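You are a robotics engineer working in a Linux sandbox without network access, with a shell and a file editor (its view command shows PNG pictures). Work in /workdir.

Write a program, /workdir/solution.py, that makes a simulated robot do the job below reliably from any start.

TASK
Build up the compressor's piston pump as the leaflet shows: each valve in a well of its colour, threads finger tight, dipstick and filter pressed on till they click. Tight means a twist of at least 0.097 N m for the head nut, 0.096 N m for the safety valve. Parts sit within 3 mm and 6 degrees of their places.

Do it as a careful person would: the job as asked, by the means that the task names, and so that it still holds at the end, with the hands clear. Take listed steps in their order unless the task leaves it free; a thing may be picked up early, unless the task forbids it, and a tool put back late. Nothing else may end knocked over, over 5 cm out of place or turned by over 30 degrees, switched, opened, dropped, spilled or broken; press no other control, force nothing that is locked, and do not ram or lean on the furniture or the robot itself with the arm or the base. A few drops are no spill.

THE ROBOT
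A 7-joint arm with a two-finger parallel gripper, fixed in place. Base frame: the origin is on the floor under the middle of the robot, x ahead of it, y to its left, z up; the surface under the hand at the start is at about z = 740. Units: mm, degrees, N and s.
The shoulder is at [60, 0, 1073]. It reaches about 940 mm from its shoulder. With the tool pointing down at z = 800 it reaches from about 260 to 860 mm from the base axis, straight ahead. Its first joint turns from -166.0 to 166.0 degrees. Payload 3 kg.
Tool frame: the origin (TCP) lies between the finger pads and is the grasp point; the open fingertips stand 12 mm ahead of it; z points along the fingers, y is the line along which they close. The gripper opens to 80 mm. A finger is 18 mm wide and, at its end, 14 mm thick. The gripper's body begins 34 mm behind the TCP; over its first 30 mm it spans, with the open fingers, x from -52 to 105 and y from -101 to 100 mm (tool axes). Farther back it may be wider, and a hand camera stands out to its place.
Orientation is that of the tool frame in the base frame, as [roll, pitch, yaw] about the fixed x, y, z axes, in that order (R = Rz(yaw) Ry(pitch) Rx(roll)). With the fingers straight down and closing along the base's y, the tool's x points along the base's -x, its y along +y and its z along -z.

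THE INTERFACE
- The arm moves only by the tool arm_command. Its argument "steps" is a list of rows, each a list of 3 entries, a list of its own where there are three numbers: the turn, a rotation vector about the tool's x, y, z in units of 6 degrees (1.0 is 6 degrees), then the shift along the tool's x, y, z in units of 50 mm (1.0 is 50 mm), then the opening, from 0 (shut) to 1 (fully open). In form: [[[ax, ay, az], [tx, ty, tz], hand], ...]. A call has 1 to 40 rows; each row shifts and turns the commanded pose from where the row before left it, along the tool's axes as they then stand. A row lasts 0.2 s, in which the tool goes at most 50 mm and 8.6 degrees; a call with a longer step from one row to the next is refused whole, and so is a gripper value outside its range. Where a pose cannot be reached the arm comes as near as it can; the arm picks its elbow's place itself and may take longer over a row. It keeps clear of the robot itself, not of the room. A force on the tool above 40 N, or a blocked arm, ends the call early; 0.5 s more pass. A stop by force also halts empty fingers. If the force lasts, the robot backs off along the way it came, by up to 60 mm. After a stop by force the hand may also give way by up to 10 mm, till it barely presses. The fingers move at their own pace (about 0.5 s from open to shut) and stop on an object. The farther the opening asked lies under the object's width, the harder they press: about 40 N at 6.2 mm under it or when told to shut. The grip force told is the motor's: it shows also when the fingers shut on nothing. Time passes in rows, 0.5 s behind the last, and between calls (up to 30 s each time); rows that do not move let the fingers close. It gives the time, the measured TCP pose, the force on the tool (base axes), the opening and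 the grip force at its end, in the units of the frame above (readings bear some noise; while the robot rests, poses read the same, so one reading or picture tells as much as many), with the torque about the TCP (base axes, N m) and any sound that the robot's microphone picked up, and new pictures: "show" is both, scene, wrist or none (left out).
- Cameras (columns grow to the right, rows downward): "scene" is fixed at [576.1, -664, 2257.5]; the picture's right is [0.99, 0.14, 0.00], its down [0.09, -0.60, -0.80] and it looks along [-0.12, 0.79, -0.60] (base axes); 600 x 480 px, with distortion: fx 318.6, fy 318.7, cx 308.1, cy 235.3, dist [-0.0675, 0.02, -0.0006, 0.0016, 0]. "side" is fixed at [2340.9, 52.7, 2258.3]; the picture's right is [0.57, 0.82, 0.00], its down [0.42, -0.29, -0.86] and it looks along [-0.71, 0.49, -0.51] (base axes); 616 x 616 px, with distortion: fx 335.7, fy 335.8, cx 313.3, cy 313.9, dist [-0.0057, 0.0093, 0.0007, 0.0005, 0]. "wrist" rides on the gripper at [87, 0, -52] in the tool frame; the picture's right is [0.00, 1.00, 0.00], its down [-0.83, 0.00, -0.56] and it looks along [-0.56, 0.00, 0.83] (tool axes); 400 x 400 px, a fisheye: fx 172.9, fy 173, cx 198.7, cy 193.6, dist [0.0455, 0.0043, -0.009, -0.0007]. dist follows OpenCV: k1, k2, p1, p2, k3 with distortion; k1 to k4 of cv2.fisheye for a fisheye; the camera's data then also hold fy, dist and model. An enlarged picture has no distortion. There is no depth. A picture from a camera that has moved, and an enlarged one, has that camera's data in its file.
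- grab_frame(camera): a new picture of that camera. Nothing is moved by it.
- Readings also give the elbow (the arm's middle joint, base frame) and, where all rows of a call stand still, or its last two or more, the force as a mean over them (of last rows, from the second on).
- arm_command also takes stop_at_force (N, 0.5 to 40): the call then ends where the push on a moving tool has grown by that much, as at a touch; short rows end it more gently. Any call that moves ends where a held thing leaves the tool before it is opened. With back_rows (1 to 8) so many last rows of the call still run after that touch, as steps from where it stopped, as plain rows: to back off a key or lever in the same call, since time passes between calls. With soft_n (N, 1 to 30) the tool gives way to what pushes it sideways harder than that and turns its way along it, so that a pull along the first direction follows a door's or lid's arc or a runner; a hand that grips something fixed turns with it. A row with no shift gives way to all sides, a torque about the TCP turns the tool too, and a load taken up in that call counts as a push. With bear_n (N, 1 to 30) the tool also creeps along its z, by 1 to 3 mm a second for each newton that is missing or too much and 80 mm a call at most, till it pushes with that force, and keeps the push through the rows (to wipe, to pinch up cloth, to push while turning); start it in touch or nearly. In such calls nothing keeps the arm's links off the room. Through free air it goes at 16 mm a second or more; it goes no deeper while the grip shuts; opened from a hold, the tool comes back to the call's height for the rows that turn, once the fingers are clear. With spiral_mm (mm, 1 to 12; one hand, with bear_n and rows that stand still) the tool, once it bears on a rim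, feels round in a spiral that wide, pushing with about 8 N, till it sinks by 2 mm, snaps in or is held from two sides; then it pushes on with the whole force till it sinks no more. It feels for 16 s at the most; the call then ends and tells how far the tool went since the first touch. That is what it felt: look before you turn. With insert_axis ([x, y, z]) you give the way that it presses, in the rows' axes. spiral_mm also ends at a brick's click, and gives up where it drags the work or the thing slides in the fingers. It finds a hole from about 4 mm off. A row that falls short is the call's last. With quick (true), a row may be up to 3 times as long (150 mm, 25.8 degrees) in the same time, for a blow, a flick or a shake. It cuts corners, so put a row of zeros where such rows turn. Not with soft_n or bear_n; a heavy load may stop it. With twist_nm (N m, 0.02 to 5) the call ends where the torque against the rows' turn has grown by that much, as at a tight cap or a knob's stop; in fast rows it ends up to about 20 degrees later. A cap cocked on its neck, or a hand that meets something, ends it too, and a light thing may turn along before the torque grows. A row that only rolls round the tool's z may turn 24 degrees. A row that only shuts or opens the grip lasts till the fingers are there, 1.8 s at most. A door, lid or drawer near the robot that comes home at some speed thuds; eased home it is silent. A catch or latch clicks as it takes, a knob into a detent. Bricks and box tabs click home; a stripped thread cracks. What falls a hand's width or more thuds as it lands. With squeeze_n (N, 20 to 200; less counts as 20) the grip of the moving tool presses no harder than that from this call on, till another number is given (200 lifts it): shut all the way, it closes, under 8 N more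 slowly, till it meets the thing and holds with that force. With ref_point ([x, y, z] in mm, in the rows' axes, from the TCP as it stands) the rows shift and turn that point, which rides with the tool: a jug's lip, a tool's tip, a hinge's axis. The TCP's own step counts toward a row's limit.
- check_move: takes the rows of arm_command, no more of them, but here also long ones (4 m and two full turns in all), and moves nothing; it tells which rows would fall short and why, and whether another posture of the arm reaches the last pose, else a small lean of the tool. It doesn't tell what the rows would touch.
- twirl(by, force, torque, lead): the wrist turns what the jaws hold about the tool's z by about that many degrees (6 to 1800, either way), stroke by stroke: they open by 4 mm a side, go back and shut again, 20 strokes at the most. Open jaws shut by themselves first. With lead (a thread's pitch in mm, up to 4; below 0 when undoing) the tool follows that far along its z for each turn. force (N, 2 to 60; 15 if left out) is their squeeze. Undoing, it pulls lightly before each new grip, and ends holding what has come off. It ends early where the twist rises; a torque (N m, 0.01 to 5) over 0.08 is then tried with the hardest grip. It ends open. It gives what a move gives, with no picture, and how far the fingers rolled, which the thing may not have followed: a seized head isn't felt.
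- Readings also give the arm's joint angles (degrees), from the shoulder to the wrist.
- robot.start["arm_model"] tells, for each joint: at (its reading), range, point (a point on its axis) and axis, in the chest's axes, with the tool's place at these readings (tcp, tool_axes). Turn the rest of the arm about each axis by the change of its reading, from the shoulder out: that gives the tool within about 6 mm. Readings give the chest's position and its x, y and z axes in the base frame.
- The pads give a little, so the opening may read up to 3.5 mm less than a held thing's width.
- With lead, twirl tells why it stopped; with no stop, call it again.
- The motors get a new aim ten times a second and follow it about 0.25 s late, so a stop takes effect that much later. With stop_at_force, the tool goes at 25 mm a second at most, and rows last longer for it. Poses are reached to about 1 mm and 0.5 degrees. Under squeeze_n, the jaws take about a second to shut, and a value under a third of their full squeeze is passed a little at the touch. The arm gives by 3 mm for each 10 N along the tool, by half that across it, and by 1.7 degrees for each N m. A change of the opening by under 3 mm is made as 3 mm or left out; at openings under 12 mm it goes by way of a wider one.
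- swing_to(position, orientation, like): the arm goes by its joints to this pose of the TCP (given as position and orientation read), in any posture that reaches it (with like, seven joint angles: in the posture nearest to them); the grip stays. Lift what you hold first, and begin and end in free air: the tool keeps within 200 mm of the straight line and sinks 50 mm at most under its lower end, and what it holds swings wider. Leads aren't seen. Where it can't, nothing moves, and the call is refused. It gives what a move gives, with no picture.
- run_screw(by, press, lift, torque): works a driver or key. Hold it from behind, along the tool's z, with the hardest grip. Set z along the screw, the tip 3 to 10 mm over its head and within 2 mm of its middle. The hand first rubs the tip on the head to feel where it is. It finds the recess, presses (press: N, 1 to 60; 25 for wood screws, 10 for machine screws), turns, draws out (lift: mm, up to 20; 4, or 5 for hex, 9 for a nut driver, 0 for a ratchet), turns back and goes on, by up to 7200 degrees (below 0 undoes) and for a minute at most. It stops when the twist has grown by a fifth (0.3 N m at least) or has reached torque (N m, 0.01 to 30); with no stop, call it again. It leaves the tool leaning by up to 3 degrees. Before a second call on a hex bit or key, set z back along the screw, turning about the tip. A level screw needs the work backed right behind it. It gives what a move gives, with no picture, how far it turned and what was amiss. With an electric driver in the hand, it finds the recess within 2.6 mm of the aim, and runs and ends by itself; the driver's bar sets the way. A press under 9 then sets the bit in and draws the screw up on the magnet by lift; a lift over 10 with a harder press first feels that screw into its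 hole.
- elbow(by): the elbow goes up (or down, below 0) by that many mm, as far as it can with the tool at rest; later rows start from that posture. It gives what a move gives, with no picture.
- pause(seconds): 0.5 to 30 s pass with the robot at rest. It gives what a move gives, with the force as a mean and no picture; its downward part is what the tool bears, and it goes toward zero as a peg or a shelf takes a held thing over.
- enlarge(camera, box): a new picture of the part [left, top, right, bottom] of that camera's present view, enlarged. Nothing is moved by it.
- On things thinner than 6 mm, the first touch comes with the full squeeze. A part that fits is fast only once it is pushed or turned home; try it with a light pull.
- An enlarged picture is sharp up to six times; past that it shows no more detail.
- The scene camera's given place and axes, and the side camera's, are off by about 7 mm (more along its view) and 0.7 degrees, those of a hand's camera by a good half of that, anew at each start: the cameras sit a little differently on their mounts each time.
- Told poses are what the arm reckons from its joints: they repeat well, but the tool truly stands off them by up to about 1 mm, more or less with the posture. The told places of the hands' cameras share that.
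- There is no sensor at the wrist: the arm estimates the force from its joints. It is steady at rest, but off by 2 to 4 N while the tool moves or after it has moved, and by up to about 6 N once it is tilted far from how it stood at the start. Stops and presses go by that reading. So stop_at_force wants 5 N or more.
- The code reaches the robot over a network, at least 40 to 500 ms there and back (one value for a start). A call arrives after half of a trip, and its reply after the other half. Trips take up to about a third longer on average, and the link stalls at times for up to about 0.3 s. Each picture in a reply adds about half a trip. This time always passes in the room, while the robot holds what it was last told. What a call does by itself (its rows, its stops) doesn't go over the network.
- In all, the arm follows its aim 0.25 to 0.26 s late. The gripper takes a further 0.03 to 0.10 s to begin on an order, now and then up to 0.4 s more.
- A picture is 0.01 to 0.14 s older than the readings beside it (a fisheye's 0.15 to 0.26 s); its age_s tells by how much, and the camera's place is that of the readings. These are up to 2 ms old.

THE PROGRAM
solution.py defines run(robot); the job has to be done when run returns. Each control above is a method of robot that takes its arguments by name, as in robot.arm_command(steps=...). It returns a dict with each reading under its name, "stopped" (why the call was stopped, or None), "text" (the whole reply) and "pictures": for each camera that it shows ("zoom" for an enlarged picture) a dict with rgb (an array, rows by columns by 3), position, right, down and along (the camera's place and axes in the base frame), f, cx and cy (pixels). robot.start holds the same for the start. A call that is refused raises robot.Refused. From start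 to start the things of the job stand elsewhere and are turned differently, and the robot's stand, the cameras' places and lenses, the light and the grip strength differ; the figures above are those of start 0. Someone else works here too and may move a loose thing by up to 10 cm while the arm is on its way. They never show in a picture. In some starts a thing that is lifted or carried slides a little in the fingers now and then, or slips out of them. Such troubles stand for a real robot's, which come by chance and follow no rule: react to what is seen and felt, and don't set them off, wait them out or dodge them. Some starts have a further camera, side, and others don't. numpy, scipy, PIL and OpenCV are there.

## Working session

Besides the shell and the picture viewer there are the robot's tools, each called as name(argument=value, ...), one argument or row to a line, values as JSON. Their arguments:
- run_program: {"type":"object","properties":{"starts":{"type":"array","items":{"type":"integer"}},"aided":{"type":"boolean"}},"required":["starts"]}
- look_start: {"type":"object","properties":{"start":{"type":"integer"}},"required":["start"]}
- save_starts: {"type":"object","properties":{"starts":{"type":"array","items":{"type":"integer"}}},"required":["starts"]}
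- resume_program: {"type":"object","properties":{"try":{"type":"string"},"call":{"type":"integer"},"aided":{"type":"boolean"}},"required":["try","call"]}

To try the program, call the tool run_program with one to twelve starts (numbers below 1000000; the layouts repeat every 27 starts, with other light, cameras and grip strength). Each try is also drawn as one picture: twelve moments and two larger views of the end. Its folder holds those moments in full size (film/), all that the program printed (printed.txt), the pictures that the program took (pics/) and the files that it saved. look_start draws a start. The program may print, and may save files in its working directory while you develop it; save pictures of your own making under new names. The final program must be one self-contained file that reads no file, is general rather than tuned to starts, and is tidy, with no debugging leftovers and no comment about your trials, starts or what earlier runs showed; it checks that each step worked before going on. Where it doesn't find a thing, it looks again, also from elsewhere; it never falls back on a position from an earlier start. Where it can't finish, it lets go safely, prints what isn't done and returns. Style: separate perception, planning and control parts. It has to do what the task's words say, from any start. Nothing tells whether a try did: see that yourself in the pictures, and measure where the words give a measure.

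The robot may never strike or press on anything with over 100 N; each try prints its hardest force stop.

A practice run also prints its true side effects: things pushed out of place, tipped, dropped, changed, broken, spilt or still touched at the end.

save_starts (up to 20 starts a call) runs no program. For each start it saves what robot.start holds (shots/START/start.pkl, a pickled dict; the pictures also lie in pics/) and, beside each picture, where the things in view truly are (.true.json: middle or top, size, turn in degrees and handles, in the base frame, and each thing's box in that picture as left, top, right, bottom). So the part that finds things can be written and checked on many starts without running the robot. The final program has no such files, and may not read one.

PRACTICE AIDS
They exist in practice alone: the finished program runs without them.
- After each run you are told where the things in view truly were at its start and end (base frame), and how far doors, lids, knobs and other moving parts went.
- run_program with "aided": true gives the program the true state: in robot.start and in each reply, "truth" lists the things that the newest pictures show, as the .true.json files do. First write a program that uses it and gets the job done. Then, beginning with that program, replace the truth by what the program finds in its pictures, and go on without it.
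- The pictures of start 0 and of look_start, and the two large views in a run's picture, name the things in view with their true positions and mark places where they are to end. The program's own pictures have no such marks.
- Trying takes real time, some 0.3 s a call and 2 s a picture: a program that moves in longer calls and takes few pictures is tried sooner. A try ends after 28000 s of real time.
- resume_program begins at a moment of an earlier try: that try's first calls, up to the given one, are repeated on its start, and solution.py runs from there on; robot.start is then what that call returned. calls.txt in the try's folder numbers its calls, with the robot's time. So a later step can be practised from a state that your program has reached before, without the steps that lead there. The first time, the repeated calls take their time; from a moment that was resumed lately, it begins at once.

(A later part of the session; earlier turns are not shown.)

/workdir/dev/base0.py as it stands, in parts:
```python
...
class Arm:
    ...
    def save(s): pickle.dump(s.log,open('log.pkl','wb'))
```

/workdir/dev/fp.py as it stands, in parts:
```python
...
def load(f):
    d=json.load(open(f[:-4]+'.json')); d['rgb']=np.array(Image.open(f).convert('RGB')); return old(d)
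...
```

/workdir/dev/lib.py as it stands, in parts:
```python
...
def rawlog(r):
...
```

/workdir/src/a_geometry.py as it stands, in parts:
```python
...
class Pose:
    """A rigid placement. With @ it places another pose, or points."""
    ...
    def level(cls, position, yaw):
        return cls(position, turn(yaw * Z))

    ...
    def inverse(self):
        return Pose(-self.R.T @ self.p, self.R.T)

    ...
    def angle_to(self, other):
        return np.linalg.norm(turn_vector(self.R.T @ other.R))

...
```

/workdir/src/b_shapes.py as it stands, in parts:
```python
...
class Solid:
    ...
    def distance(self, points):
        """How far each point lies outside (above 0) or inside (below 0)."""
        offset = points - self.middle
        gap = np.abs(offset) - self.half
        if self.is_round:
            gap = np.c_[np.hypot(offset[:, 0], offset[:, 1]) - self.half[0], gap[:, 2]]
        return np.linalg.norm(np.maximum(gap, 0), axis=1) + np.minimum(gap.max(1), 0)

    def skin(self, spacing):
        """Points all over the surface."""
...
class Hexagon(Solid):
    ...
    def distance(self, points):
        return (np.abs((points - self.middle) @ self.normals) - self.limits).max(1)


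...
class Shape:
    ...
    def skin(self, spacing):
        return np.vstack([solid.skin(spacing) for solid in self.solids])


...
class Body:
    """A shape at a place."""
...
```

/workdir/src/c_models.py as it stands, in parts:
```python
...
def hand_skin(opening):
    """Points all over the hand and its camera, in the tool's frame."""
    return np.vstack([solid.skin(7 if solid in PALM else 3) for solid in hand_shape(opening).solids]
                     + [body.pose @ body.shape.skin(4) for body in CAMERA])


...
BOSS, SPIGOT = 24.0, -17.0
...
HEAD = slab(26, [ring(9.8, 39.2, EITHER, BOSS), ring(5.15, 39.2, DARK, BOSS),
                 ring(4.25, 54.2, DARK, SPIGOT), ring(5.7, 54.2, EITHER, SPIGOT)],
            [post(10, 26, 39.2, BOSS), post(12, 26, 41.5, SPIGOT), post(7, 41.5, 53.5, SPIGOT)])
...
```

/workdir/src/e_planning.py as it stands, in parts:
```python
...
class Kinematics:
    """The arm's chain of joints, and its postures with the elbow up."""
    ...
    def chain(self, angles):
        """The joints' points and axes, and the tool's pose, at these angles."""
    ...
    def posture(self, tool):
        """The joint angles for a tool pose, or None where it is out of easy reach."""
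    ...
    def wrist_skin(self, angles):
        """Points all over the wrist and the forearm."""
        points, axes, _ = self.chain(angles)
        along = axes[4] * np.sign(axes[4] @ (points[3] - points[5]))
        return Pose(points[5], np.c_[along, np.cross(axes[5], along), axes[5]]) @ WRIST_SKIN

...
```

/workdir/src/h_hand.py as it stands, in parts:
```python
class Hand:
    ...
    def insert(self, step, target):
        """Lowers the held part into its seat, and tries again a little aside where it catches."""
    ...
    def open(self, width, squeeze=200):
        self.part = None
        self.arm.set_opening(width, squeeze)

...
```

```bash
cd /workdir && python - <<'E'
import glob,pickle,os,collections,numpy as np
D=collections.defaultdict(list)
for d in sorted(glob.glob('runs/0[456]*_start*')):
    if not os.path.exists(d+'/log.pkl'): continue
    try: log=pickle.load(open(d+'/log.pkl','rb'))
    except Exception: continue
    pr=[(n,v) for n,e in enumerate(log) for t,v in e.get('tags',[]) if t=='press']
    for k,(n,v) in enumerate(pr[:3]):
        F=[e['reply']['ft_force'][2] for e in log[n-14:n] if 'reply' in e and 'ft_force' in e['reply']]
        D[k].append((v['depth'],max(F)))
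for k,A in D.items():
    A=np.array(A); print(k,len(A),'depth',np.percentile(A[:,0],[0,10,50,90,100]),'force',np.percentile(A[:,1],[0,10,50,90,100]).round(1))
E
sed -n 180,250p src/e_planning.py
```

```text
0 93 depth [ 6.   7.5  9.  12.  22.5] force [ 8.  11.9 17.3 22.8 28.2]
1 62 depth [ 9.  10.5 13.5 15.  16.5] force [13.6 17.  20.8 24.7 30.5]
2 53 depth [ 1.5  9.  10.5 13.2 13.5] force [ 0.7 13.8 17.6 22.1 24. ]
    entry: float  # the height at which the part may first touch
    rest: float  # the height to which it is lowered
    fitting: list  # the grasps with which it can be fitted
    spare: list  # the grasps with which it can be moved to a better place, or set upright
    squeeze: float = 40.0
    gap: float = 5.0  # how far each finger opens when it lets go
    sinks: float = 2.0  # if it catches no higher than this over its rest, it slides home when let go
    finish: str = "lay"  # or "press" or "screw"
    turns: int = 0  # the length of its thread
    twist: float = 0.0  # what counts as tight, in N m

    @property
    def spin(self):
        """How far the part may be turned in its seat before it looks the same again."""
        return {360: 1, 60: 30, ROUND: 0}[self.kind.period]

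    def height_in(self, seat, pose):
        """How high a part with this pose is over its seat, or infinity if it is aside or askew."""
        off = seat.inverse() @ pose
        is_turned = self.kind.period == 360 and abs(off.yaw) > 4
        return np.inf if np.hypot(*off.p[:2]) > 2.2 or off.tilt > 4.5 or is_turned else abs(off.p[2])


def leaflet_steps():
    """The leaflet's steps in their order."""
    slight, steep, any_lean = range(0, 50, 5), range(36, 145, 9), range(0, 181, 6)
    gasket = [*slab_grasps(7, (0, 10, 20, 30), (0, 10, 20), (0, 4), floors=(-6,)),
              *slab_grasps(0, (33,), (0, 8), (0, 5, 10, 15), floors=(0,), cost=4),
              *slab_grasps(0, (0, 20), (0, 8), floors=(0,), cost=16)]
    astray = gasket + slab_grasps(7, slight, (0, 25, 50), floors=(-6, 0), cost=16)
    dipstick = [*grasps(20, 14, steep), *grasps(2, 20, steep, floors=(2, 7.5), cost=2),
                *grasps(-23, 3.7, steep, floors=(3,), cost=5)]
    valve = [*grasps(8, 19, any_lean, (0, 3), floors=(1.5, 7.5, 9)),
             *grasps(8, 19, any_lean, (0, 3), rakes=(14, 24)), *by_its_ends(15, 101)]
    nut = [*grasps(6, 13, any_lean, (0, 3), skews=(0, 15, 30)),
           *grasps(6, 13, range(0, 25, 3), (0, 3), skews=(0, 15, 30), rakes=(15, 27)), *by_its_ends(10)]
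    by_its_bosses = grasps(37.5, 63, range(60, 121, 6), (2.5,), azimuths=(90, 270), cost=3)
    head = [*slab_grasps(25, range(0, 181, 8), (0, 15, 30), (0, 5, 10)),
            *[grasp for grasp in by_its_bosses if grasp.pose.p[0] > 0]]
    return [
        Step(COPPER_KIND, (0, 0, 0), STUD_TOP, 8, gasket, astray, squeeze=20),
        Step(DIPSTICK_KIND, OIL_HOLE, 36, 1.5, side_on(grasps(22, 14, (50, 57, 64, 85, 90, 95))),
             side_on(dipstick), squeeze=200, finish="press"),
        Step(PLATE_KIND, (0, 0, 1.5), STUD_TOP - 1.5, 0, slab_grasps(14, (0, 12)),
             slab_grasps(8, any_lean, (0, 20, 38, 52), (0, 4), rakes=(0, 6), floors=(1.5, 4)), sinks=6),
        *[Step(VALVE_KINDS["blue" if y > 0 else "red"], (x, y, 5.5), 6, 0, grasps(19.5, 17), valve,
               gap=2, sinks=6.5)
          for x, y in WELLS],
        Step(MINT_KIND, (0, 0, 11.5), STUD_TOP - 11.5, 8, gasket, astray, squeeze=20),
        Step(HEAD_KIND, (0, 0, 13), STUD_TOP - 13, 0, slab_grasps(25) + slab_grasps(27, (12,)),
             head, squeeze=200, sinks=4),
        *[Step(NUT_KIND, (x, y, 39), STUD_TOP - 39, 8.2, grasps(13.5, 13), nut, gap=2.75,
               finish="screw", turns=6, twist=0.097)
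          for x, y in STUDS],
        Step(SAFETY_KIND, (BOSS, 0, 44), 8.2, 3.6,
             [*grasps(24, 17, range(0, 36, 7), rolls=(0, 7), skews=(0, 15), floors=(12,)),
              *grasps(21, 17, range(45, 91, 9), skews=(30,), cost=2)],
             grasps(17, 17, steep, skews=(30,)) + grasps(31, 13, any_lean, skews=(0, 30), cost=3),
             gap=3, finish="screw", turns=3, twist=0.096),
        Step(BASE_KIND, (SPIGOT, 0, 55), 12.2, 1.5, grasps(23.5, 19), grasps(6, 49, any_lean),
             squeeze=200, finish="press"),
        Step(ELEMENT_KIND, (SPIGOT, 0, 60.3), 12.7, 0, grasps(22, 36),
             grasps(13, 36, any_lean, floors=(1.5, 8)) + by_its_ends(22) + at_arms_length(19, 36, 8), squeeze=20),
        Step(COVER_KIND, (SPIGOT, 0, 60.3), 22, 1.5, grasps(20, 50),
             grasps(15, 50, any_lean, floors=(1.5, 8)), squeeze=200, finish="press")]


@dataclass
class Plan:
    """A part is taken as if it had the pose source, for its seat at the pose target or to be put down."""
    grasp: Grasp
```

```bash
cd /workdir && cat > dev/clk.py <<'E'
"presses in a clean run, from calls.txt: first call, number of rows, and whether a picture (no click heard) follows"
import sys,glob
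for d in [d for a in sys.argv[1:] for d in sorted(glob.glob(f'/workdir/runs/{a}*'))]:
    L=[l.split() for l in open(d+'/calls.txt')]; L=[(int(l[0]),float(l[1]),l[3]) for l in L if len(l)>3]; out=[]; i=1
    while i<len(L)-3:
        j=i
        while j<len(L)-2 and L[j][2]=='arm_command' and L[j][1]-L[j-1][1]<1.32+0*j and (j==i or abs((L[j][1]-L[j-1][1])-(L[i][1]-L[i-1][1]))<0.35): j+=1
        if L[i-1][2]=='enlarge' and j-i>=3:
            k=j
            while L[k][2]=='arm_command': k+=1
            out.append(f'{L[i][0]}:{j-i}+{k-j}{L[k][2][:3]}')
        i=max(j,i+1)
    print(d.split('/')[-1],out)
E
python dev/clk.py 063 059
cat > /tmp/probe.py <<'E'
def run(robot):
    s=robot.start
    print(s['text']); print([t for t in s.get('truth') or [] if 'dipstick' in t['name']])
E
cp /tmp/probe.py solution.py
```

```text
063_start237 ['102:7+3enl', '543:7+2enl', '592:7+3enl']
063_start238 ['173:4+3enl', '638:7+3enl', '744:5+3enl']
063_start239 ['197:5+3enl', '669:9+3enl', '745:3+6enl']
063_start241 ['179:4+3enl', '686:7+3enl', '736:6+3enl']
063_start242 ['684:6+3enl']
063_start243 ['124:5+3enl', '582:6+3enl']
063_start244 ['171:5+3enl', '808:8+3enl', '859:6+3enl']
063_start245 ['126:9+3enl', '597:9+3enl']
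063_start246 ['146:6+3enl', '640:6+3enl']
063_start247 ['137:5+3enl', '732:8+3enl', '806:6+3enl']
063_start248 ['115:6+3enl', '589:6+3enl']
063_start249 ['607:7+3enl', '657:6+3enl']
059_start225 ['148:6+3enl', '612:8+3enl', '662:3+8enl']
059_start226 []
059_start227 ['102:3+5enl']
059_start228 ['137:5+3enl', '619:6+3enl', '668:7+3enl']
059_start229 ['214:8+3enl', '739:8+2enl', '790:5+4enl']
059_start230 []
059_start231 ['100:6+3enl', '568:6+3enl', '617:7+3enl']
059_start232 ['173:6+3enl', '642:8+3enl', '693:7+3enl']
059_start233 ['121:7+3enl']
059_start234 []
059_start235 ['752:3+6enl']
059_start236 ['126:4+3enl']
```

resume_program(
  try="063_start249",
  call=152,
  aided=true,
)

```text
start 249: the program ran to its end; ended at 297 s after 0 calls; force stops 0; side effects: twin stick is still touched; twin head is still touched; picture: runs/064_start249/film.png
truly, at the start (base frame, mm): copper gasket middle [163.0, 626.0, 755.0], turned -32.0 degrees; valve plate middle [23.0, 731.0, 745.0], turned 118.0 degrees; delivery valve middle [428.0, 383.0, 747.0], turned 125.0 degrees; delivery valve middle [758.0, 283.0, 747.0], turned -27.0 degrees; intake valve middle [567.0, 452.0, 747.0], turned 119.0 degrees; intake valve middle [468.0, 335.0, 747.0], turned -81.0 degrees; head gasket middle [213.0, 708.0, 755.0], turned -32.0 degrees; cylinder head middle [753.0, 385.0, 767.0], turned -119.0 degrees; pleated element middle [578.0, 588.0, 751.0], turned 116.0 degrees; head nut middle [496.0, 278.0, 745.0], turned -5.0 degrees; pump dipstick middle [341.0, 775.0, 750.0], turned 152.0 degrees; safety valve middle [265.0, 794.0, 793.0], turned -14.0 degrees; filter base middle [602.0, 144.0, 749.0], turned -72.0 degrees; filter cover middle [555.0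, 300.0, 754.0], turned 36.0 degrees; gasket rest middle [188.0, 667.0, 747.0], turned -32.0 degrees
truly, at the end (base frame, mm): copper gasket middle [425.0, 566.0, 853.0], turned -45.0 degrees; valve plate middle [23.0, 731.0, 745.0], turned 118.0 degrees; delivery valve middle [428.0, 383.0, 747.0], turned 125.0 degrees; delivery valve middle [758.0, 283.0, 747.0], turned -27.0 degrees; intake valve middle [567.0, 452.0, 747.0], turned 119.0 degrees; intake valve middle [468.0, 335.0, 747.0], turned -81.0 degrees; head gasket middle [214.0, 708.0, 755.0], turned -32.0 degrees; cylinder head middle [754.0, 386.0, 767.0], turned -119.0 degrees; pleated element middle [648.0, 262.0, 751.0], turned 101.0 degrees; head nut middle [258.0, 464.0, 745.0], turned 108.0 degrees; head nut middle [496.0, 278.0, 745.0], turned -5.0 degrees; pump dipstick middle [493.0, 497.0, 799.0], turned -17.0 degrees; safety valve middle [265.0, 794.0, 793.0], turned -14.0 degrees; filter base middle [602.0, 144.0, 749.0], turned -72.0 degrees; filter cover middle [555.0, 300.0, 754.0], turned 36.0 degrees; leaflet middle [595.0, 802.0, 873.0], turned -41.0 degrees
clock: 297.1
position: [498.5, 494.4, 817.9]
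orientation: [30.6, -90.0, -58.7]
ft_force: [-2.8, -1.8, 3.9]
ft_torque: [-0.09, -0.39, 0.3]
opening: 13.0
finger_force: 34.0
joint angles: [17.4, 83.2, 27.1, 48.3, 44.5, 106.0, 52.9]
elbow: [356.1, 132.9, 1038.2]
joints allow a turn about the tool's z of: [70.0, -270.0]
the wrist leant on something, up to 28 N
chest position: [-0.4, -0.1, 1072.9]
chest axes: [[1.0, 0.0, 0.0003], [0.0, 1.0, 0.0002], [-0.0003, -0.0002, 1.0]]
stops so far: 1
stopped in row 1: the arm was blocked (hand on something outside); the commanded pose is now the measured one
[{'name': 'pump dipstick', 'centre': [493.0, 497.0, 799.0], 'size': [20.0, 20.0, 76.0], 'yaw': -17.0, 'tilt': 1, 'foot_top_z': [761.0, 837.0]}]
```

```bash
cd /workdir && cp final_v4.py solution.py && sed -n 1,178p src/e_planning.py
```

```text
# ======================================================================================
# Planning
# ======================================================================================

ALOFT = 1035.0  # the tool travels at this height, over everything on the bench,
ALOFT_RADIUS = 700.0  # and no farther than this from the shoulder
SCREW_LIFT = 2.2  # a screwed part is turned this much higher up than it is taken
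SEATED = 2.0  # a part that is no farther over its seat than this sits in it
EASY_TWIST = 45.0  # the middle of the wrist's range, as a twist against the arm's bearing


def radius_of(point):
    return np.hypot(*(point - SHOULDER)[:2])


def polar_pose(angle, radius, height, twist=0.0, lean=0.0):
    """A tool pose as seen from the shoulder. A lean above zero points the fingers outward."""
    position = SHOULDER * (1, 1, 0) + radius * heading(angle) + height * Z
    return Pose(position, turn(angle * Z) @ turn(-lean * Y) @ fingers_down(twist))


def twist_of(tool):
    """How far the hand is turned about its fingers, against the arm's bearing."""
    upright = turn(swing(tool.R[:, 2], -Z)) @ tool.R
    return wrap(bearing(-upright[:, 0]) - bearing(tool.p - SHOULDER) - EASY_TWIST) + EASY_TWIST


def poses_between(start, goal, spacing=15.0, degrees=8.0):
    """Poses on the straight way to a goal, with the hand turning the way that the wrist can."""
    ends = np.array([np.r_[tool.p, swing(-Z, tool.R[:, 2]), bearing(tool.p - SHOULDER) + twist_of(tool)]
                     for tool in (start, goal)])
    change = ends[1] - ends[0]
    count = max(np.hypot(*change[:2]) / spacing, np.linalg.norm(change[3:]) / degrees)
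    return [Pose(row[:3], turn(row[3:6]) @ fingers_down(row[6]))
            for row in np.linspace(*ends, int(count) + 2)]


class Kinematics:
    """The arm's chain of joints, and its postures with the elbow up."""

    MARGIN = 6.0
    LEAST_BEND = 32.0  # an elbow that is straighter than this follows badly

    def __init__(self, start):
        model = start["arm_model"]
        chest = Pose(start["chest position"], np.array(start["chest axes"]).T)
        self.zero, self.range = np.array(model["at"]), np.array(model["range"], float)
        self.range += (self.MARGIN, -self.MARGIN)
        self.range[3, 0] = self.LEAST_BEND
        self.points, self.axes = chest @ model["point"], np.array(model["axis"]) @ chest.R.T
        self.tool = chest @ Pose(model["tcp"], np.array(model["tool_axes"]).T)

    def chain(self, angles):
        """The joints' points and axes, and the tool's pose, at these angles."""
        moved, points, axes = Pose(), [], []
        for point, axis, change in zip(self.points, self.axes, np.radians(angles - self.zero)):
            points.append(moved @ point)
            axes.append(moved.R @ axis)
            rotation = cv2.Rodrigues(axis * change)[0]
            moved = moved @ Pose(point - rotation @ point, rotation)
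        return np.array(points), np.array(axes), moved @ self.tool

    def posture(self, tool):
        """The joint angles for a tool pose, or None where it is out of easy reach."""
        angles = np.array([bearing(tool.p - SHOULDER), 20, 0, 100, 0, 60, -twist_of(tool)])
        free = [0, 1, 3, 4, 5, 6]
        for _ in range(25):
            points, axes, reached = self.chain(angles)
            miss = np.r_[(tool.p - reached.p) / 300, cv2.Rodrigues(tool.R @ reached.R.T)[0][:, 0]]
            if np.abs(miss).max() < 1e-3:
                within = (angles >= self.range[:, 0]) & (angles <= self.range[:, 1])
                return angles if within.all() else None
            slopes = np.c_[np.cross(axes, reached.p - points) / 300, axes][free]
            step = np.degrees(np.linalg.solve(slopes @ slopes.T + 1e-4 * np.eye(6), slopes @ miss))
            angles[free] += step / max(1.0, np.abs(step).max() / 20)
        return None

    def wrist_skin(self, angles):
        """Points all over the wrist and the forearm."""
        points, axes, _ = self.chain(angles)
        along = axes[4] * np.sign(axes[4] @ (points[3] - points[5]))
        return Pose(points[5], np.c_[along, np.cross(axes[5], along), axes[5]]) @ WRIST_SKIN

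    def is_smooth(self, way):
        """Whether the arm can follow these poses without its wrist flipping over."""
        postures = [angles for angles in map(self.posture, way) if angles is not None]
        return np.all(np.abs(np.diff(postures, axis=0)) < 20)

    def ascent(self, tool, start=None):
        """The way from a pose up to where the arm may swing, and the posture there, or None.

        Where the posture at the start is given, the wrist does not flip over on that way.
        """
        straight = (tool.shifted(max(0.0, z - tool.p[2]) * Z) for z in (970, 930, 890))
        clear = next((pose for pose in straight if self.posture(pose) is not None), None)
        inward = -heading(bearing(tool.p - SHOULDER))
        for shift in (0, 40, -40, 80, -80, -120, 130, -170) if clear else ():
            shift += max(0.0, radius_of(tool.p) - ALOFT_RADIUS)
            above = tool.shifted(shift * inward + max(0.0, ALOFT - tool.p[2]) * Z)
            angles = self.posture(above)
            if angles is not None and (start is None or np.abs(angles - start).max() < 80):
                return clear, above, angles
        return None


@dataclass(eq=False)
class Grasp:
    """The tool's pose in a part's frame, the part's width there, and what speaks against it."""
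    pose: Pose
    width: float
    cost: float
    floor: float  # the fingertips stay this far over the part's lowest point
    roll: float  # the hand comes in tipped sideways by this much
    skew: float  # the part turns by this much as the jaws shut on it,
    rake: float  # and one finger draws it this far to the middle

    @property
    def opening(self):
        return self.width + 11 + 2 * abs(self.rake)

    def settled(self, part):
        """The pose that a part takes as the jaws shut."""
        return part.pose @ Pose.level((0, 0, 0), self.skew) @ Pose(self.rake * Y)

    def at(self, part):
        """The tool's pose on a part."""
        tool, reach = self.settled(part) @ self.pose @ Pose(axes=turn(self.roll * X)), self.opening / 2 + 14
        tips = tool @ dots((-9, 9), (-reach, reach), FINGERTIP)
        return tool.shifted(max(0.0, part.bottom + self.floor - tips[:, 2].min()) * Z)

    def hold(self, part):
        """The part's pose in the tool's frame once the jaws have shut."""
        lift = (self.settled(part) @ self.pose).inverse() @ self.at(part).p
        return (self.pose @ Pose(lift * (1, 0, 1))).inverse()


def grasps(height, width, leans=(0,), shifts=(0,), rolls=(0,), skews=(0,), rakes=(0,), floors=(1.5,),
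           azimuths=(0,), cost=0):
    """All grasps with these leans, shifts, rolls, skews and rakes, each either way."""
    signed = [sorted({sign * value for value in values for sign in (1, -1)})
              for values in (leans, shifts, rolls, skews, rakes)]
    found = []
    for lean, shift, roll, skew, rake, floor, azimuth in itertools.product(*signed, floors, azimuths):
        pose = Pose((shift, 0, height), fingers_down(azimuth) @ turn(lean * Y))
        oddness = (8 * abs(shift) / width + abs(roll) / 8 + abs(skew) / 8 + 2 * abs(rake) ** 0.5
                   + 2 * floors.index(floor))
        found.append(Grasp(pose, width, cost + oddness, floor, roll, skew, rake))
    return found


def slab_grasps(height, *args, **options):
    return grasps(height, 56, *args, azimuths=(0, 180), **options)


def by_its_ends(length, tilt=90):
    """The grasps of a part that lies at this tilt in which the jaws shut along its axis."""
    return [Grasp(Pose(length / 2 * Z, fingers_down(0) @ turn(side * Y) @ turn(spin * Z) @ turn(lean * Y)),
                  length, cost=0, floor=1.5, roll=0, skew=0, rake=0)
            for side, spin, lean in itertools.product((tilt, -tilt), (90, -90), range(-30, 31, 15))]


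def at_arms_length(height, width, shift):
    """The grasps with the very fingertips, leaning and tipped, for a part that is hard to reach."""
    return [grasp for grasp in grasps(height, width, range(24, 46, 3), (shift,), (0, 8, 15), cost=4)
            if grasp.pose.p[0] * grasp.pose.R[0, 2] < 0]


def side_on(choices):
    """The grasps in which the hand camera does not look along the part's axis."""
    return [grasp for grasp in choices if abs(unit(grasp.pose @ CAMERA[0].pose.p - grasp.pose.p)[2]) < 0.88]


@dataclass(eq=False)
class Step:
    """One part and how it is fitted. Heights count from its seat."""
    kind: Kind
```

```bash
cd /workdir && sed -n 250,470p src/e_planning.py; grep -n "HEAD = " -A8 src/c_models.py
```

```text
    grasp: Grasp
    source: Pose
    target: Pose = None


@dataclass
class Nudge:
    """The shut fingers go from the pose tool by a shift, beside a part or bearing on it."""
    tool: Pose
    shift: np.ndarray
    bears: bool


def slide(part, point, shift):
    """The stages by which a part slides and turns on the level as one of its points is moved."""
    inertia, stages = np.sum(np.ptp(part.corners(), axis=0)[:2] ** 2) / 12, [part]
    for share in (0, 0.25, 0.5, 0.75):
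        pivot = point + share * shift
        lever = (pivot - stages[-1].middle) * (1, 1, 0)
        yaw = np.degrees(np.cross(lever, shift / 4)[2] / (inertia + lever @ lever))
        stages.append(Body(part.shape, Pose.level(pivot + shift / 4, yaw) @ stages[-1].pose.shifted(-pivot)))
    return stages[1:]


def alike(pose, period):
    """The poses in which a thing with this period is the same as in this one."""
    return [pose @ Pose.level((0, 0, 0), yaw) for yaw in np.arange(0, 360, period or 15)]


def best_of(rated):
    """Of pairs of a rating (or None) and a choice, the one that is rated best, or two Nones."""
    return max((pair for pair in rated if pair[0] is not None), key=lambda pair: pair[0],
               default=(None, None))


def release(kind, hold, opening):
    """How best to let go of a part so held, on the bench: a cost, the hand's lean and the part's drop.

    A part that has fallen over is turned as far upright as the hand can lean, and tips the rest.
    """
    leans = np.arange(-90, 91, 1.5)
    ups = (fingers_down(0) @ turn(np.outer(leans, Y)))[:, 2]
    skin = hand_skin(opening)[::3]
    lowest = (skin @ ups.T - np.where(skin[:, 2:] > -7, 0.5, 5)).min(0)
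    drops = np.maximum((hold @ kind.shape.skin(3) @ ups.T).min(0) - lowest, 0)
    tilts = np.degrees(np.arccos(np.clip(ups @ hold.R[:, 2], -1, 1)))
    rests = np.array([look.resting.tilt for look in kind.looks])
    goal = rests.max() if kind.lies else 0
    results = goal if kind.lies else rests[np.abs(tilts[:, None] + 15 - rests).argmin(1)]
    results = np.where(tilts > kind.brink, 180, results)
    costs = np.abs(results - goal) / 3 + np.abs(tilts - results) / 6 + drops / 2 + np.abs(leans) / 20
    best = np.argmin(costs)
    return costs[best], leans[best], drops[best]


def rests_so(kind, pose, level):
    """Whether a part that is let go in this pose will stay as it is."""
    return (Body(kind.shape, pose).bottom < level + 7
            and any(abs(look.resting.tilt - pose.tilt) < 4 for look in kind.looks))


class Planner:
    """Chooses poses of the hand that are in reach and clear of everything in the scene."""

    AMPLE = 12.0  # more room round the hand than this is no better
    BEST = 6 * AMPLE ** 0.5
    HEADROOM = 18.0  # what is carried keeps this far over other things
    LOW = 50.0  # a way that climbs no more than this is a low one

    def __init__(self, kinematics, scene):
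        self.kinematics, self.scene = kinematics, scene
        self.letdowns = []  # the poses that the hand has gone for in vain in the present step

    def rate(self, tool, opening, part=None, least=1.2):
        """How good a pose of the hand is, or None where it will not do."""
        skin = hand_skin(opening)
        points = tool @ skin
        if np.min(points[:, 2] - np.where(skin[:, 2] > -7, -1, 2.5)) < self.scene.level:
            return None
        room = self.scene.room(points, self.AMPLE, part)
        angles = self.kinematics.posture(tool) if room >= least else None
        if angles is None or self.kinematics.ascent(tool, angles) is None:
            return None
        points = self.kinematics.wrist_skin(angles)
        wrist_room = min(self.scene.room(points, 2 * self.AMPLE, part),
                         points[:, 2].min() - self.scene.level)
        if wrist_room < 3:
            return None
        return 6 * np.sqrt(np.clip(room, 0.01, wrist_room / 2)) - (abs(twist_of(tool) - EASY_TWIST) / 90) ** 3

    def rate_for_work(self, tool, opening, part, least=1.2, patience=9):
        """Rates a pose in which the camera has to see the fingers, and by how the hand has fared there."""
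        rating = self.rate(tool, opening, part, least)
        doubt = sum(3 + 6 * (tool.angle_to(other) < 20) for other in self.letdowns
                    if np.linalg.norm(other.p - tool.p) < 15)
        if rating is None or doubt > patience:
            return None
        return None if self.scene.covers(tool @ (0.13 * LENS[None]), tool @ LENS, part)[0] else rating - doubt

    def ways(self, part, choices):
        """The grasps that come from above, each with its cost and the part in the turns that suit it."""
        pose, period = part.pose, part.kind.period
        if period == ROUND:
            is_lying = abs(pose.R[2, 2]) < 0.94
            side = np.cross(Z, pose.R[:, 2]) if is_lying else self.scene.pump.pose.R[:, 1]
            pose, period = pose @ Pose.level((0, 0, 0), bearing(side @ pose.R) - 90), 180 * is_lying
        guises = [Body(part.shape, guise) for guise in alike(pose, period)]
        verticals, found = np.array([guise.pose.R[2] for guise in guises]), []
        for grasp in choices:
            ups = verticals @ turn(grasp.skew * Z) @ grasp.pose.R @ turn(grasp.roll * X)
            slant = 0.06 if grasp.floor == 0 else 0.15 if grasp.skew else 0.4
            suits = (ups[:, 2] < -0.4) & (np.abs(ups[:, 1]) < slant)
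            if suits.any():
                lean = np.degrees(np.arccos(min(1.0, -ups[suits, 2].mean())))
                roll = np.degrees(np.arcsin(np.abs(ups[suits, 1]).mean()))
                found.append((grasp.cost + lean / 4 + roll / 2, grasp, list(itertools.compress(guises, suits))))
        return found

    def taking(self, part, grasp, guises):
        """The rating of the best of these turns of a part for a grasp, and that one."""
        def rate(guise):
            tool = grasp.at(guise)
            shutting = (tool @ hand_skin(width) for width in np.arange(grasp.opening - 20, grasp.width, -20))
            if (part.room(tool @ hand_skin(grasp.opening), 2) < 0.5
                    or any(self.scene.room(points, 1, part) < 0 for points in shutting)):
                return None
            return self.rate_for_work(tool, grasp.opening, part)
        return best_of((rate(guise), guise) for guise in guises)

    def stroke(self, step, seat):
        """Where the hand begins its strokes on a screwed part, and how far it can roll in each."""
        grasp = step.fitting[0]
        tools = [seat @ Pose(grasp.pose.p + SCREW_LIFT * Z, fingers_down(-angle))
                 for angle in range(0, 360, 10)]
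        ratings = np.array([self.rate(tool, grasp.width + 2 * step.gap, least=0.2) or 0 for tool in tools])
        return best_of((rating + span / 30 if rating > 0 else None, (tool, span))
                       for first, tool in enumerate(tools) for span in (60, 120, 180, 240)
                       for rating in [np.roll(ratings, -first)[:span // 10 + 1].min()])[1]

    def seating(self, step, seat, part, width, hold):
        """The rating of the best of the poses that a part so held may have in its seat, and that one."""
        poses = alike(seat, 360 if step.kind.period == 360 else 6 if step.gap < 3 else 15)
        if step.finish == "screw" and hold.R[2, 2] < -0.995:
            stroke = self.stroke(step, seat)
            poses = [Pose(seat.p, turn((stroke[0] @ hold).yaw * Z))] if stroke else poses

        def rate(tool):
            rating = self.rate_for_work(tool.shifted(step.rest * Z), width + 2 * step.gap, part, 0.2, np.inf)
            return rating if rating and self.kinematics.ascent(tool.shifted((step.entry + 55) * Z)) else None
        return best_of((rate(pose @ hold.inverse()), pose) for pose in poses)

    def fitting(self, part, step, seat):
        """The best plan to take a part from where it is straight to its seat, or None."""
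        best, plan = -np.inf, None
        for cost, grasp, guises in sorted(self.ways(part, step.fitting), key=lambda way: way[0]):
            taken, guise = self.taking(part, grasp, guises) if best < self.BEST - cost else (None, None)
            if taken is not None and best < taken - cost:
                seated, target = self.seating(step, seat, part, grasp.width, grasp.hold(guise))
                if seated is not None and best < min(taken, seated + 6) - cost:
                    best, plan = min(taken, seated + 6) - cost, Plan(grasp, guise.pose, target)
        return plan

    def moving(self, part, step):
        """The best plan to take a part so that it can be put down in a better way, or None."""
        ways = [(cost + release(part.kind, grasp.hold(guises[0]), grasp.opening)[0], grasp, guises)
                for cost, grasp, guises in self.ways(part, step.spare)]
        best, plan = -np.inf, None
        for cost, grasp, guises in sorted(ways, key=lambda way: way[0]):
            taken, guise = self.taking(part, grasp, guises) if best < self.BEST - cost else (None, None)
            if taken is not None and best < taken - cost:
                best, plan = taken - cost, Plan(grasp, guise.pose)
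        return plan

    def resting_places(self, part, hold, opening):
        """Poses on bare bench in which a part so held can be let go; the best first."""
        _, lean, drop = release(part.kind, hold, opening)
        spots = np.array([polar_pose(angle, radius, self.scene.level).p
                          for angle in range(-60, 121, 3) for radius in range(470, 701, 25)])
        room = Relief(self.scene, part).room(spots) - 0.6 * part.shape.radius
        merits = (np.minimum(room, 60) + np.minimum(self.scene.pump.distance(spots + 60 * Z), 130) / 3
                  - apart(spots, part.middle) / 20 - 1000 * (room < 10))
        for _ in range(16):
            spot = spots[np.argmax(merits)]
            merits[apart(spots, spot) < 45] -= 300
            rated = []
            for azimuth, lift in itertools.product(range(0, 360, 30), (0, 15) if drop > 10 else (0,)):
                body = Body(part.shape, Pose(axes=fingers_down(azimuth) @ turn(lean * Y)) @ hold)
                body.pose = body.pose.shifted(spot + (drop + lift) * Z - (*body.middle[:2], body.bottom))
                if self.scene.room(body.pose @ body.shape.skin(8), 10, part) >= 10:
                    rating = self.rate(body.pose @ hold.inverse(), opening, part, 6)
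                    rated += [(rating - lift / 5, body.pose)] if rating else []
            yield from [pose for _, pose in sorted(rated, key=lambda pair: -pair[0])[:4]]

    def placing(self, start, part, hold, grasp, step, seat):
        """A pose on bare bench for a part so held, or None.

        If possible it is one from which the part can be fitted, and to which it can be carried low.
        """
        fallback, rated = None, []
        for pose in self.resting_places(part, hold, grasp.opening):
            fallback = fallback or pose
            if rests_so(part.kind, pose, self.scene.level) and not self.fitting(
                    Thing(part.shape, pose, part.kind), step, seat):
                continue
            goal = pose @ hold.inverse()
            way = self.carrying(start, goal, part, hold, grasp.width)
            climb = (max(tool.p[2] for tool in way) if way else ALOFT) - max(start.p[2], goal.p[2])
            rated.append((-climb - 3 * len(rated), pose))
            if climb < self.LOW or len(rated) == 12:
                break
        return best_of(rated)[1] or fallback

    def escapes(self, part):
        """Points of a part, each with a shift that would take the part to a better place; the best first.

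        Parts that are much smaller may be shoved aside.
        """
        scene, skin, found = copy.copy(self.scene), part.shape.skin(8), []
        scene.loose = [other for other in scene.loose if other.shape.radius > part.shape.radius / 4]
        relief, least = Relief(scene, part), min(scene.room(part.pose @ skin, 1, part), 0) - 2
        sizes = part.shape.high - part.shape.low
88:HEAD = slab(26, [ring(9.8, 39.2, EITHER, BOSS), ring(5.15, 39.2, DARK, BOSS),
89-                 ring(4.25, 54.2, DARK, SPIGOT), ring(5.7, 54.2, EITHER, SPIGOT)],
90-            [post(10, 26, 39.2, BOSS), post(12, 26, 41.5, SPIGOT), post(7, 41.5, 53.5, SPIGOT)])
91-VALVE = turned([(10, 0, 5.8), (8.5, 5.8, 13.5)],
92-               [ring(9.15, 0), ring(10, 0.3), ring(10, 5.8), ring(8.5, 5.8), ring(8.5, 13.5), ring(2.65, 15.05)])
93-NUT_BODY = Hexagon(13, 0, 10, 0.47)
94-NUT_OUTSIDE = Shape([NUT_BODY], [NUT_BODY.edges])
95-NUT = Shape([NUT_BODY], [NUT_BODY.edges, ring(4.3, 10), ring(5, 0)])  # its underside is countersunk
96-SAFETY_VALVE = turned([(6.45, 22, 37.8), (3.4, 37.8, 43.5)],
```

```bash
cd /workdir && ls runs/064_start249/film runs/064_start249/pics | head -30; cat > dev/clk.py <<'E'
"presses in a clean run, from calls.txt: the durations of the calls between two pictures"
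import sys,glob,numpy as np
for d in [d for a in sys.argv[1:] for d in sorted(glob.glob(f'/workdir/runs/{a}*'))]:
    L=[l.split() for l in open(d+'/calls.txt')]; L=[(int(l[0]),float(l[1]),l[3]) for l in L if len(l)>3]; out=[]
    P=[i for i,l in enumerate(L) if l[2]=='enlarge']
    for a,b in zip(P,P[1:]):
        if b-a>4 and all(l[2]=='arm_command' for l in L[a+1:b]):
            t=np.diff([l[1] for l in L[a:b]])
            if t[:3].max()<2.2 and np.sort(t[:4])[1]<1.6: out.append(f'{L[a+1][0]}:{len(t)} '+' '.join('%.1f'%x for x in t[-4:]))
    print(d.split('/')[-1],' | '.join(out))
E
python dev/clk.py 063 059
```

```text
runs/064_start249/film:
00_0s.png
01_18s.png
02_33s.png
03_53s.png
04_73s.png
05_99s.png
06_113s.png
07_159s.png
08_192s.png
09_229s.png
10_258s.png
11_297s.png
063_start237 102:10 0.8 1.4 1.6 2.0 | 543:9 0.8 1.3 1.4 2.0 | 592:10 0.8 1.4 1.3 2.0
063_start238 173:7 0.8 1.4 1.4 2.0 | 638:10 0.8 1.4 2.1 2.0 | 744:8 0.8 1.5 1.4 2.0
063_start239 197:8 0.9 1.6 2.0 2.1 | 669:12 1.0 1.8 1.5 2.2 | 745:9 1.0 1.6 1.9 2.2
063_start241 179:7 0.9 1.4 1.5 2.0 | 686:10 0.9 1.6 1.5 2.0 | 736:9 1.1 1.4 1.7 2.0
063_start242 188:8 1.0 1.4 1.9 2.2 | 684:9 1.1 1.6 1.6 2.3 | 758:7 1.2 1.4 1.6 2.2
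063_start243 124:8 1.1 1.6 1.7 2.2 | 582:9 1.0 1.6 1.6 2.2 | 631:10 1.0 1.6 1.6 2.3
063_start244 171:8 0.8 1.5 1.8 2.3 | 808:11 0.8 1.6 1.5 2.1 | 859:9 0.8 1.5 1.2 2.0
063_start245 126:12 1.1 1.8 1.4 2.2 | 597:12 1.0 1.8 1.6 2.3 | 650:9 1.0 1.6 2.0 2.2
063_start246 146:9 0.9 1.4 1.5 2.1 | 640:9 0.9 1.4 1.5 2.1 | 689:8 0.9 1.4 1.5 2.1
063_start247 137:8 0.9 1.5 1.9 2.1 | 732:11 0.9 1.7 1.5 2.1 | 806:9 0.9 1.5 1.9 2.1
063_start248 115:9 0.9 1.5 1.6 2.1 | 589:9 0.9 1.5 1.6 2.1 | 639:10 0.9 1.6 1.5 2.2
063_start249 145:9 1.0 0.9 1.2 1.3 | 607:10 0.9 1.6 1.6 2.1 | 657:9 1.0 1.6 1.9 2.2
059_start225 148:9 0.8 1.5 1.5 2.0 | 612:11 0.9 1.7 1.4 2.1 | 662:11 0.8 1.7 1.5 2.0
059_start226 130:8 1.1 1.7 2.0 2.3 | 580:10 1.0 1.9 1.4 2.3 | 631:9 1.1 1.6 2.1 2.2
059_start227 102:8 0.9 1.6 1.6 2.1 | 575:11 1.0 1.8 1.9 2.2 | 626:9 1.0 1.5 1.6 2.1
059_start228 137:8 0.7 1.4 1.4 2.0 | 619:9 0.7 1.4 1.7 2.0 | 668:10 0.7 1.4 1.3 2.0
059_start229 214:11 0.8 1.5 1.4 2.0 | 739:10 0.8 1.3 1.4 2.0 | 790:9 0.7 1.4 1.4 2.0
059_start230 148:7 1.3 1.6 2.5 2.4 | 641:11 1.3 2.0 1.6 2.4 | 701:10 1.2 1.9 2.3 2.4
059_start231 100:9 0.8 1.4 2.3 2.0 | 568:9 0.8 1.4 1.5 2.0 | 617:10 0.8 1.6 1.2 2.0
059_start232 173:9 0.8 1.4 1.4 2.0 | 642:11 0.8 1.7 1.4 2.0 | 693:10 0.9 1.4 1.6 2.0
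059_start233 121:10 1.0 1.5 1.6 2.1 | 570:11 1.0 1.7 1.6 2.1 | 621:10 0.9 1.6 1.5 2.2
059_start234 138:8 1.2 1.8 1.8 2.4 | 615:9 1.3 1.8 1.7 2.4 | 664:7 1.2 1.6 1.8 2.4
059_start235 138:9 0.9 1.5 1.4 2.1 | 703:9 0.9 1.5 1.7 2.1 | 752:9 0.9 1.4 1.5 2.1
059_start236 126:7 0.8 1.3 2.2 2.0ls: cannot access 'runs/064_start249/pics': No such file or directory
```

```bash
cd /workdir && grep -n "WRIST_SKIN" -B3 -A6 src/c_models.py; cat > dev/wr.py <<'E'
from sc import *
log=rawlog('062.231'); K=Kinematics(log[0]['reply'])
ang=np.array([17.4, 83.2, 27.1, 48.3, 44.5, 106.0, 52.9])
tool=Pose([498.5,494.4,817.9],Rotation.from_euler('xyz',[30.6,-90,-58.7],degrees=True).as_matrix())
P,A,T=K.chain(ang); print('fk',T.p,T.angle_to(tool)); print(P.round())
plan=K.posture(tool); print('planned',plan)
for yaw in(-119,61):
    head=Body(HEAD,Pose.level((753,385,740),yaw))
    for name,a in(('actual',ang),('planned',plan)):
        w=K.wrist_skin(a); d=head.distance(w); print(yaw,name,'%.1f'%d.min(),w[d.argmin()].round(),'lowest %.0f'%w[:,2].min(), 'hand %.1f'%head.distance(tool@hand_skin(14)).min())
    print('bosses',head.pose@(BOSS,0,39),head.pose@(SPIGOT,0,54))
E
python dev/wr.py; grep -rh "leant on" runs/0[3-6]*/diag.txt 2>/dev/null | head; cat dev/stops.py | head -30
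```

```text
16-CAMERA = [Body(Shape([block(25, 26, -12.5, 12.5)]), Pose((92.5, 0, -68), turn(-34 * Y))),
17-          Body(Shape([block(60, 10, -5, 5)]), Pose((54, 0, -85), turn(-20 * Y)))]
18-# In the wrist's frame z is the axis of the sixth joint, and x points along the forearm.
19:WRIST_SKIN = np.vstack([post(50, -46, 128).skin(8), Solid((0, -35, 55), (170, 35, 122)).skin(10),
20-                        post(56, 120, 330).skin(12)[:, ::-1]])
21-
22-
23-def hand_shape(opening):
24-    """The hand in the tool's frame. Its edges are those of the dark pads on the light fingers."""
25-    solids, edges = [], []
fk [499.14 494.01 817.12] 0.10669485602638556
[[  60.   -0. 1073.]
 [  60.   -0. 1073.]
 [ 360.   94. 1110.]
 [ 357.  132. 1037.]
 [ 649.  334.  870.]
 [ 649.  334.  870.]
 [ 587.  447.  817.]]
planned [ 29.88  80.38   0.    47.    69.22 114.92  47.98]
-119 actual 48.5 [673. 329. 807.] lowest 803 hand 18.6
-119 planned 54.3 [667. 334. 811.] lowest 809 hand 18.6
bosses [741.36 364.01 779.  ] [761.24 399.87 794.  ]
61 actual 48.5 [673. 329. 807.] lowest 803 hand 18.6
61 planned 54.3 [667. 334. 811.] lowest 809 hand 18.6
bosses [764.64 405.99 779.  ] [744.76 370.13 794.  ]
from lib import *
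for r in sys.argv[1:]:
    log=pickle.load(open(rundir(r)+'/log.pkl','rb'))
    for n,e in enumerate(log):
        R=e.get('reply') or {}
        s=R.get('stopped') or ''
        if s and ('40' in s or '41' in s or 'force' in s) and 'stop_at_force' not in e['args']:
            print(r,n,e['name'],len(e['args'].get('steps',[])),{k:v for k,v in e['args'].items() if k not in('steps','show')},R['position'],np.round(R['ft_force']),'op',R['opening'],s[:90])
```

View /workdir/runs/064_start249/film.png

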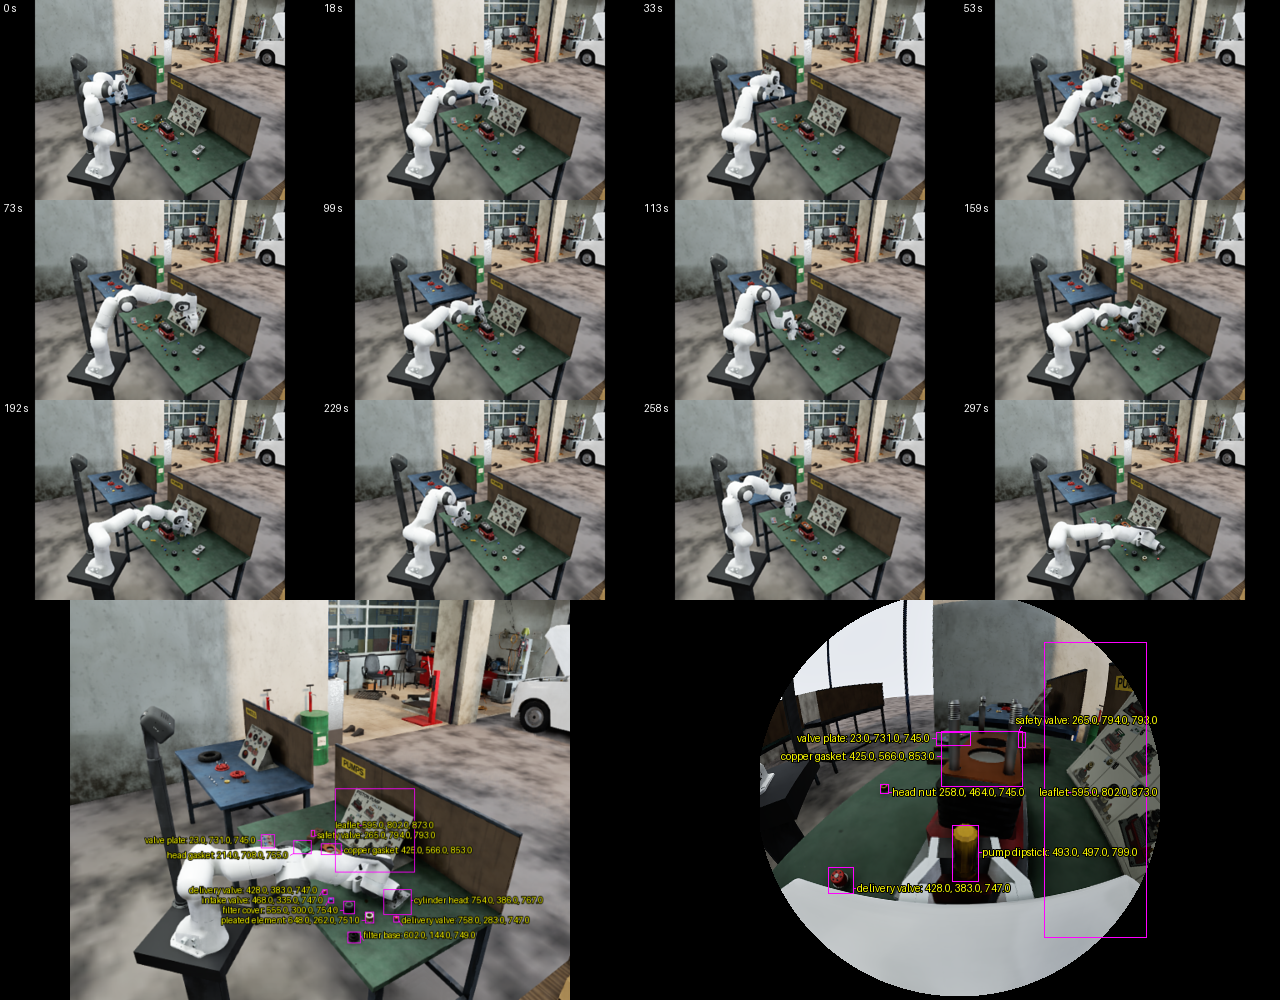

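```bash
cd /workdir && sed -n 1,62p src/c_models.py; ls runs/063_start249/pics | grep -v zoom | head; python - <<'E'
import sys; sys.path.insert(0,'dev')
from sc import *
tool=Pose([498.5,494.4,817.9],Rotation.from_euler('xyz',[30.6,-90,-58.7],degrees=True).as_matrix())
for yaw in(-119,61):
    head=Body(HEAD,Pose.level((753,385,740),yaw)); print(yaw,[(tool.inverse()@(head.pose@p)).round() for p in((BOSS,0,39),(SPIGOT,0,54))])
    q=tool.inverse()@(head.pose@HEAD.skin(3)); 
    for z in range(-310,-220,10):
        m=(q[:,2]>=z)&(q[:,2]<z+10)
        if m.any(): k=np.hypot(*q[m,:2].T).argmin(); print('  z',z,'least radius %.0f'%np.hypot(*q[m][k,:2]),q[m][k].round())
log=rawlog('062.231'); K=Kinematics(log[0]['reply']); P,A,T=K.chain(np.array([17.4, 83.2, 27.1, 48.3, 44.5, 106.0, 52.9])); print('j6 in tool',T.inverse()@P[5],A[5]@T.R)
E
```

```text
# ======================================================================================
# Models: the hand, the pump and its parts
# ======================================================================================

SHOULDER = np.array([60.0, 0.0, 1073.0])
FINGERTIP = 12.0  # how far the fingertips stand ahead of the TCP
FULL_OPENING = 80.0
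PALM = [Solid((-13, -97, -34), (13, 97, -37)), Solid((-17, -101, -37), (17, 101, -44)),
        Solid((-20, -102, -44), (20, 102, -64)),
        Solid((-25, -100, -64), (25, 100, -90)), Solid((-31, -98, -90), (31, 104, -116)),
        Solid((-52, -17, -45), (-20, 17, -84)), Solid((-38, -88, -116), (38, 100, -150)),
        post(46, -230, -116)]
LENS = np.array([87.0, 0.0, -52.0])
CAMERA = [Body(Shape([block(25, 26, -12.5, 12.5)]), Pose((92.5, 0, -68), turn(-34 * Y))),
          Body(Shape([block(60, 10, -5, 5)]), Pose((54, 0, -85), turn(-20 * Y)))]
# In the wrist's frame z is the axis of the sixth joint, and x points along the forearm.
WRIST_SKIN = np.vstack([post(50, -46, 128).skin(8), Solid((0, -35, 55), (170, 35, 122)).skin(10),
                        post(56, 120, 330).skin(12)[:, ::-1]])


def hand_shape(opening):
    """The hand in the tool's frame. Its edges are those of the dark pads on the light fingers."""
    solids, edges = [], []
    for side in (1, -1):
        def across(y):
            return side * (opening / 2 + y)
        solids += [Solid((-9, across(0), -6), (9, across(14), FINGERTIP)),
                   Solid((-10, across(8.5), -15), (10, across(20), -6)),
                   Solid((-10.5, across(12), -34), (10.5, across(26), -15))]
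        for start, end, look in (((8.75, across(9.37), -5), (8.75, across(9.37), 9), DARK),
                                 ((-6.7, across(8.2), -6), (5.7, across(8.2), -6), DARK),
                                 ((8.75, across(8.4), -6), (8.75, across(2), -6), EITHER),
                                 ((-8.8, across(1), -6), (-8.8, across(7.4), -6), EITHER),
                                 ((8.75, across(13), 9.05), (8.75, across(1), 9.05), EITHER)):
            edges.append(segment(*(start, end)[::side], look, spacing=0.8))
    return Shape(solids + PALM, edges)


@functools.lru_cache
def hand_skin(opening):
    """Points all over the hand and its camera, in the tool's frame."""
    return np.vstack([solid.skin(7 if solid in PALM else 3) for solid in hand_shape(opening).solids]
                     + [body.pose @ body.shape.skin(4) for body in CAMERA])


# The pump's frame: the origin is the middle of the deck, x points at the dipstick's hole.
# A part's frame has the pump's axes when it is fitted, and its origin in its underside.
DECK_HEIGHT = 112.0
SHELF = -47.0  # the top of the crankcase
STUDS = [(56.0, -19.0), (-51.0, 19.0), (-56.0, -19.0), (51.0, 19.0)]
STUD_TOP = 48.8
OIL_HOLE = (97.3, 0.0, -56.7)
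WELLS = [(x, y) for y in (12.5, -12.5) for x in (20.0, -20.0)]
BOSS, SPIGOT = 24.0, -17.0


def slab(height, edges, solids=()):
    """One of the layers that go over the four studs."""
    holes = [ring(4.3, height, DARK, x, y) for x, y in STUDS]
    if height > 5:
000_scene.json
000_scene.png
000_side.json
000_side.png
000_wrist.json
000_wrist.png
-119 [array([ -39.,   -1., -276.]), array([ -24.,   40., -276.])]
  z -310 least radius 52 [ -52.   -1. -301.]
  z -300 least radius 52 [ -52.   -1. -292.]
  z -290 least radius 39 [ -39.    1. -286.]
  z -280 least radius 39 [ -39.    0. -277.]
  z -270 least radius 39 [ -39.    1. -269.]
  z -260 least radius 52 [ -52.   -0. -251.]
  z -250 least radius 52 [ -52.   -0. -248.]
61 [array([ -39.,   47., -276.]), array([ -24.,    6., -276.])]
  z -310 least radius 52 [ -52.   -1. -301.]
  z -300 least radius 52 [ -52.   -1. -292.]
  z -290 least radius 24 [ -24.    1. -281.]
  z -280 least radius 24 [ -24.    0. -279.]
  z -270 least radius 25 [ -24.    3. -270.]
  z -260 least radius 52 [ -52.   -0. -251.]
  z -250 least radius 52 [ -52.   -0. -248.]
j6 in tool [  53.11  -70.27 -207.03] [0.8 0.6 0. ]
```

```bash
cd /workdir && python - <<'E'
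from PIL import Image
import glob
F=sorted(glob.glob('runs/064_start249/film/*.png')); im=Image.open(F[-1]); print(im.size)
w,h=im.size
a=im.crop((int(w*.35),int(h*.45),int(w*.8),int(h*.9))); a=a.resize((a.width*4,a.height*4),Image.LANCZOS); a.save('view/a.png')
E
```

```text
(640, 400)
```

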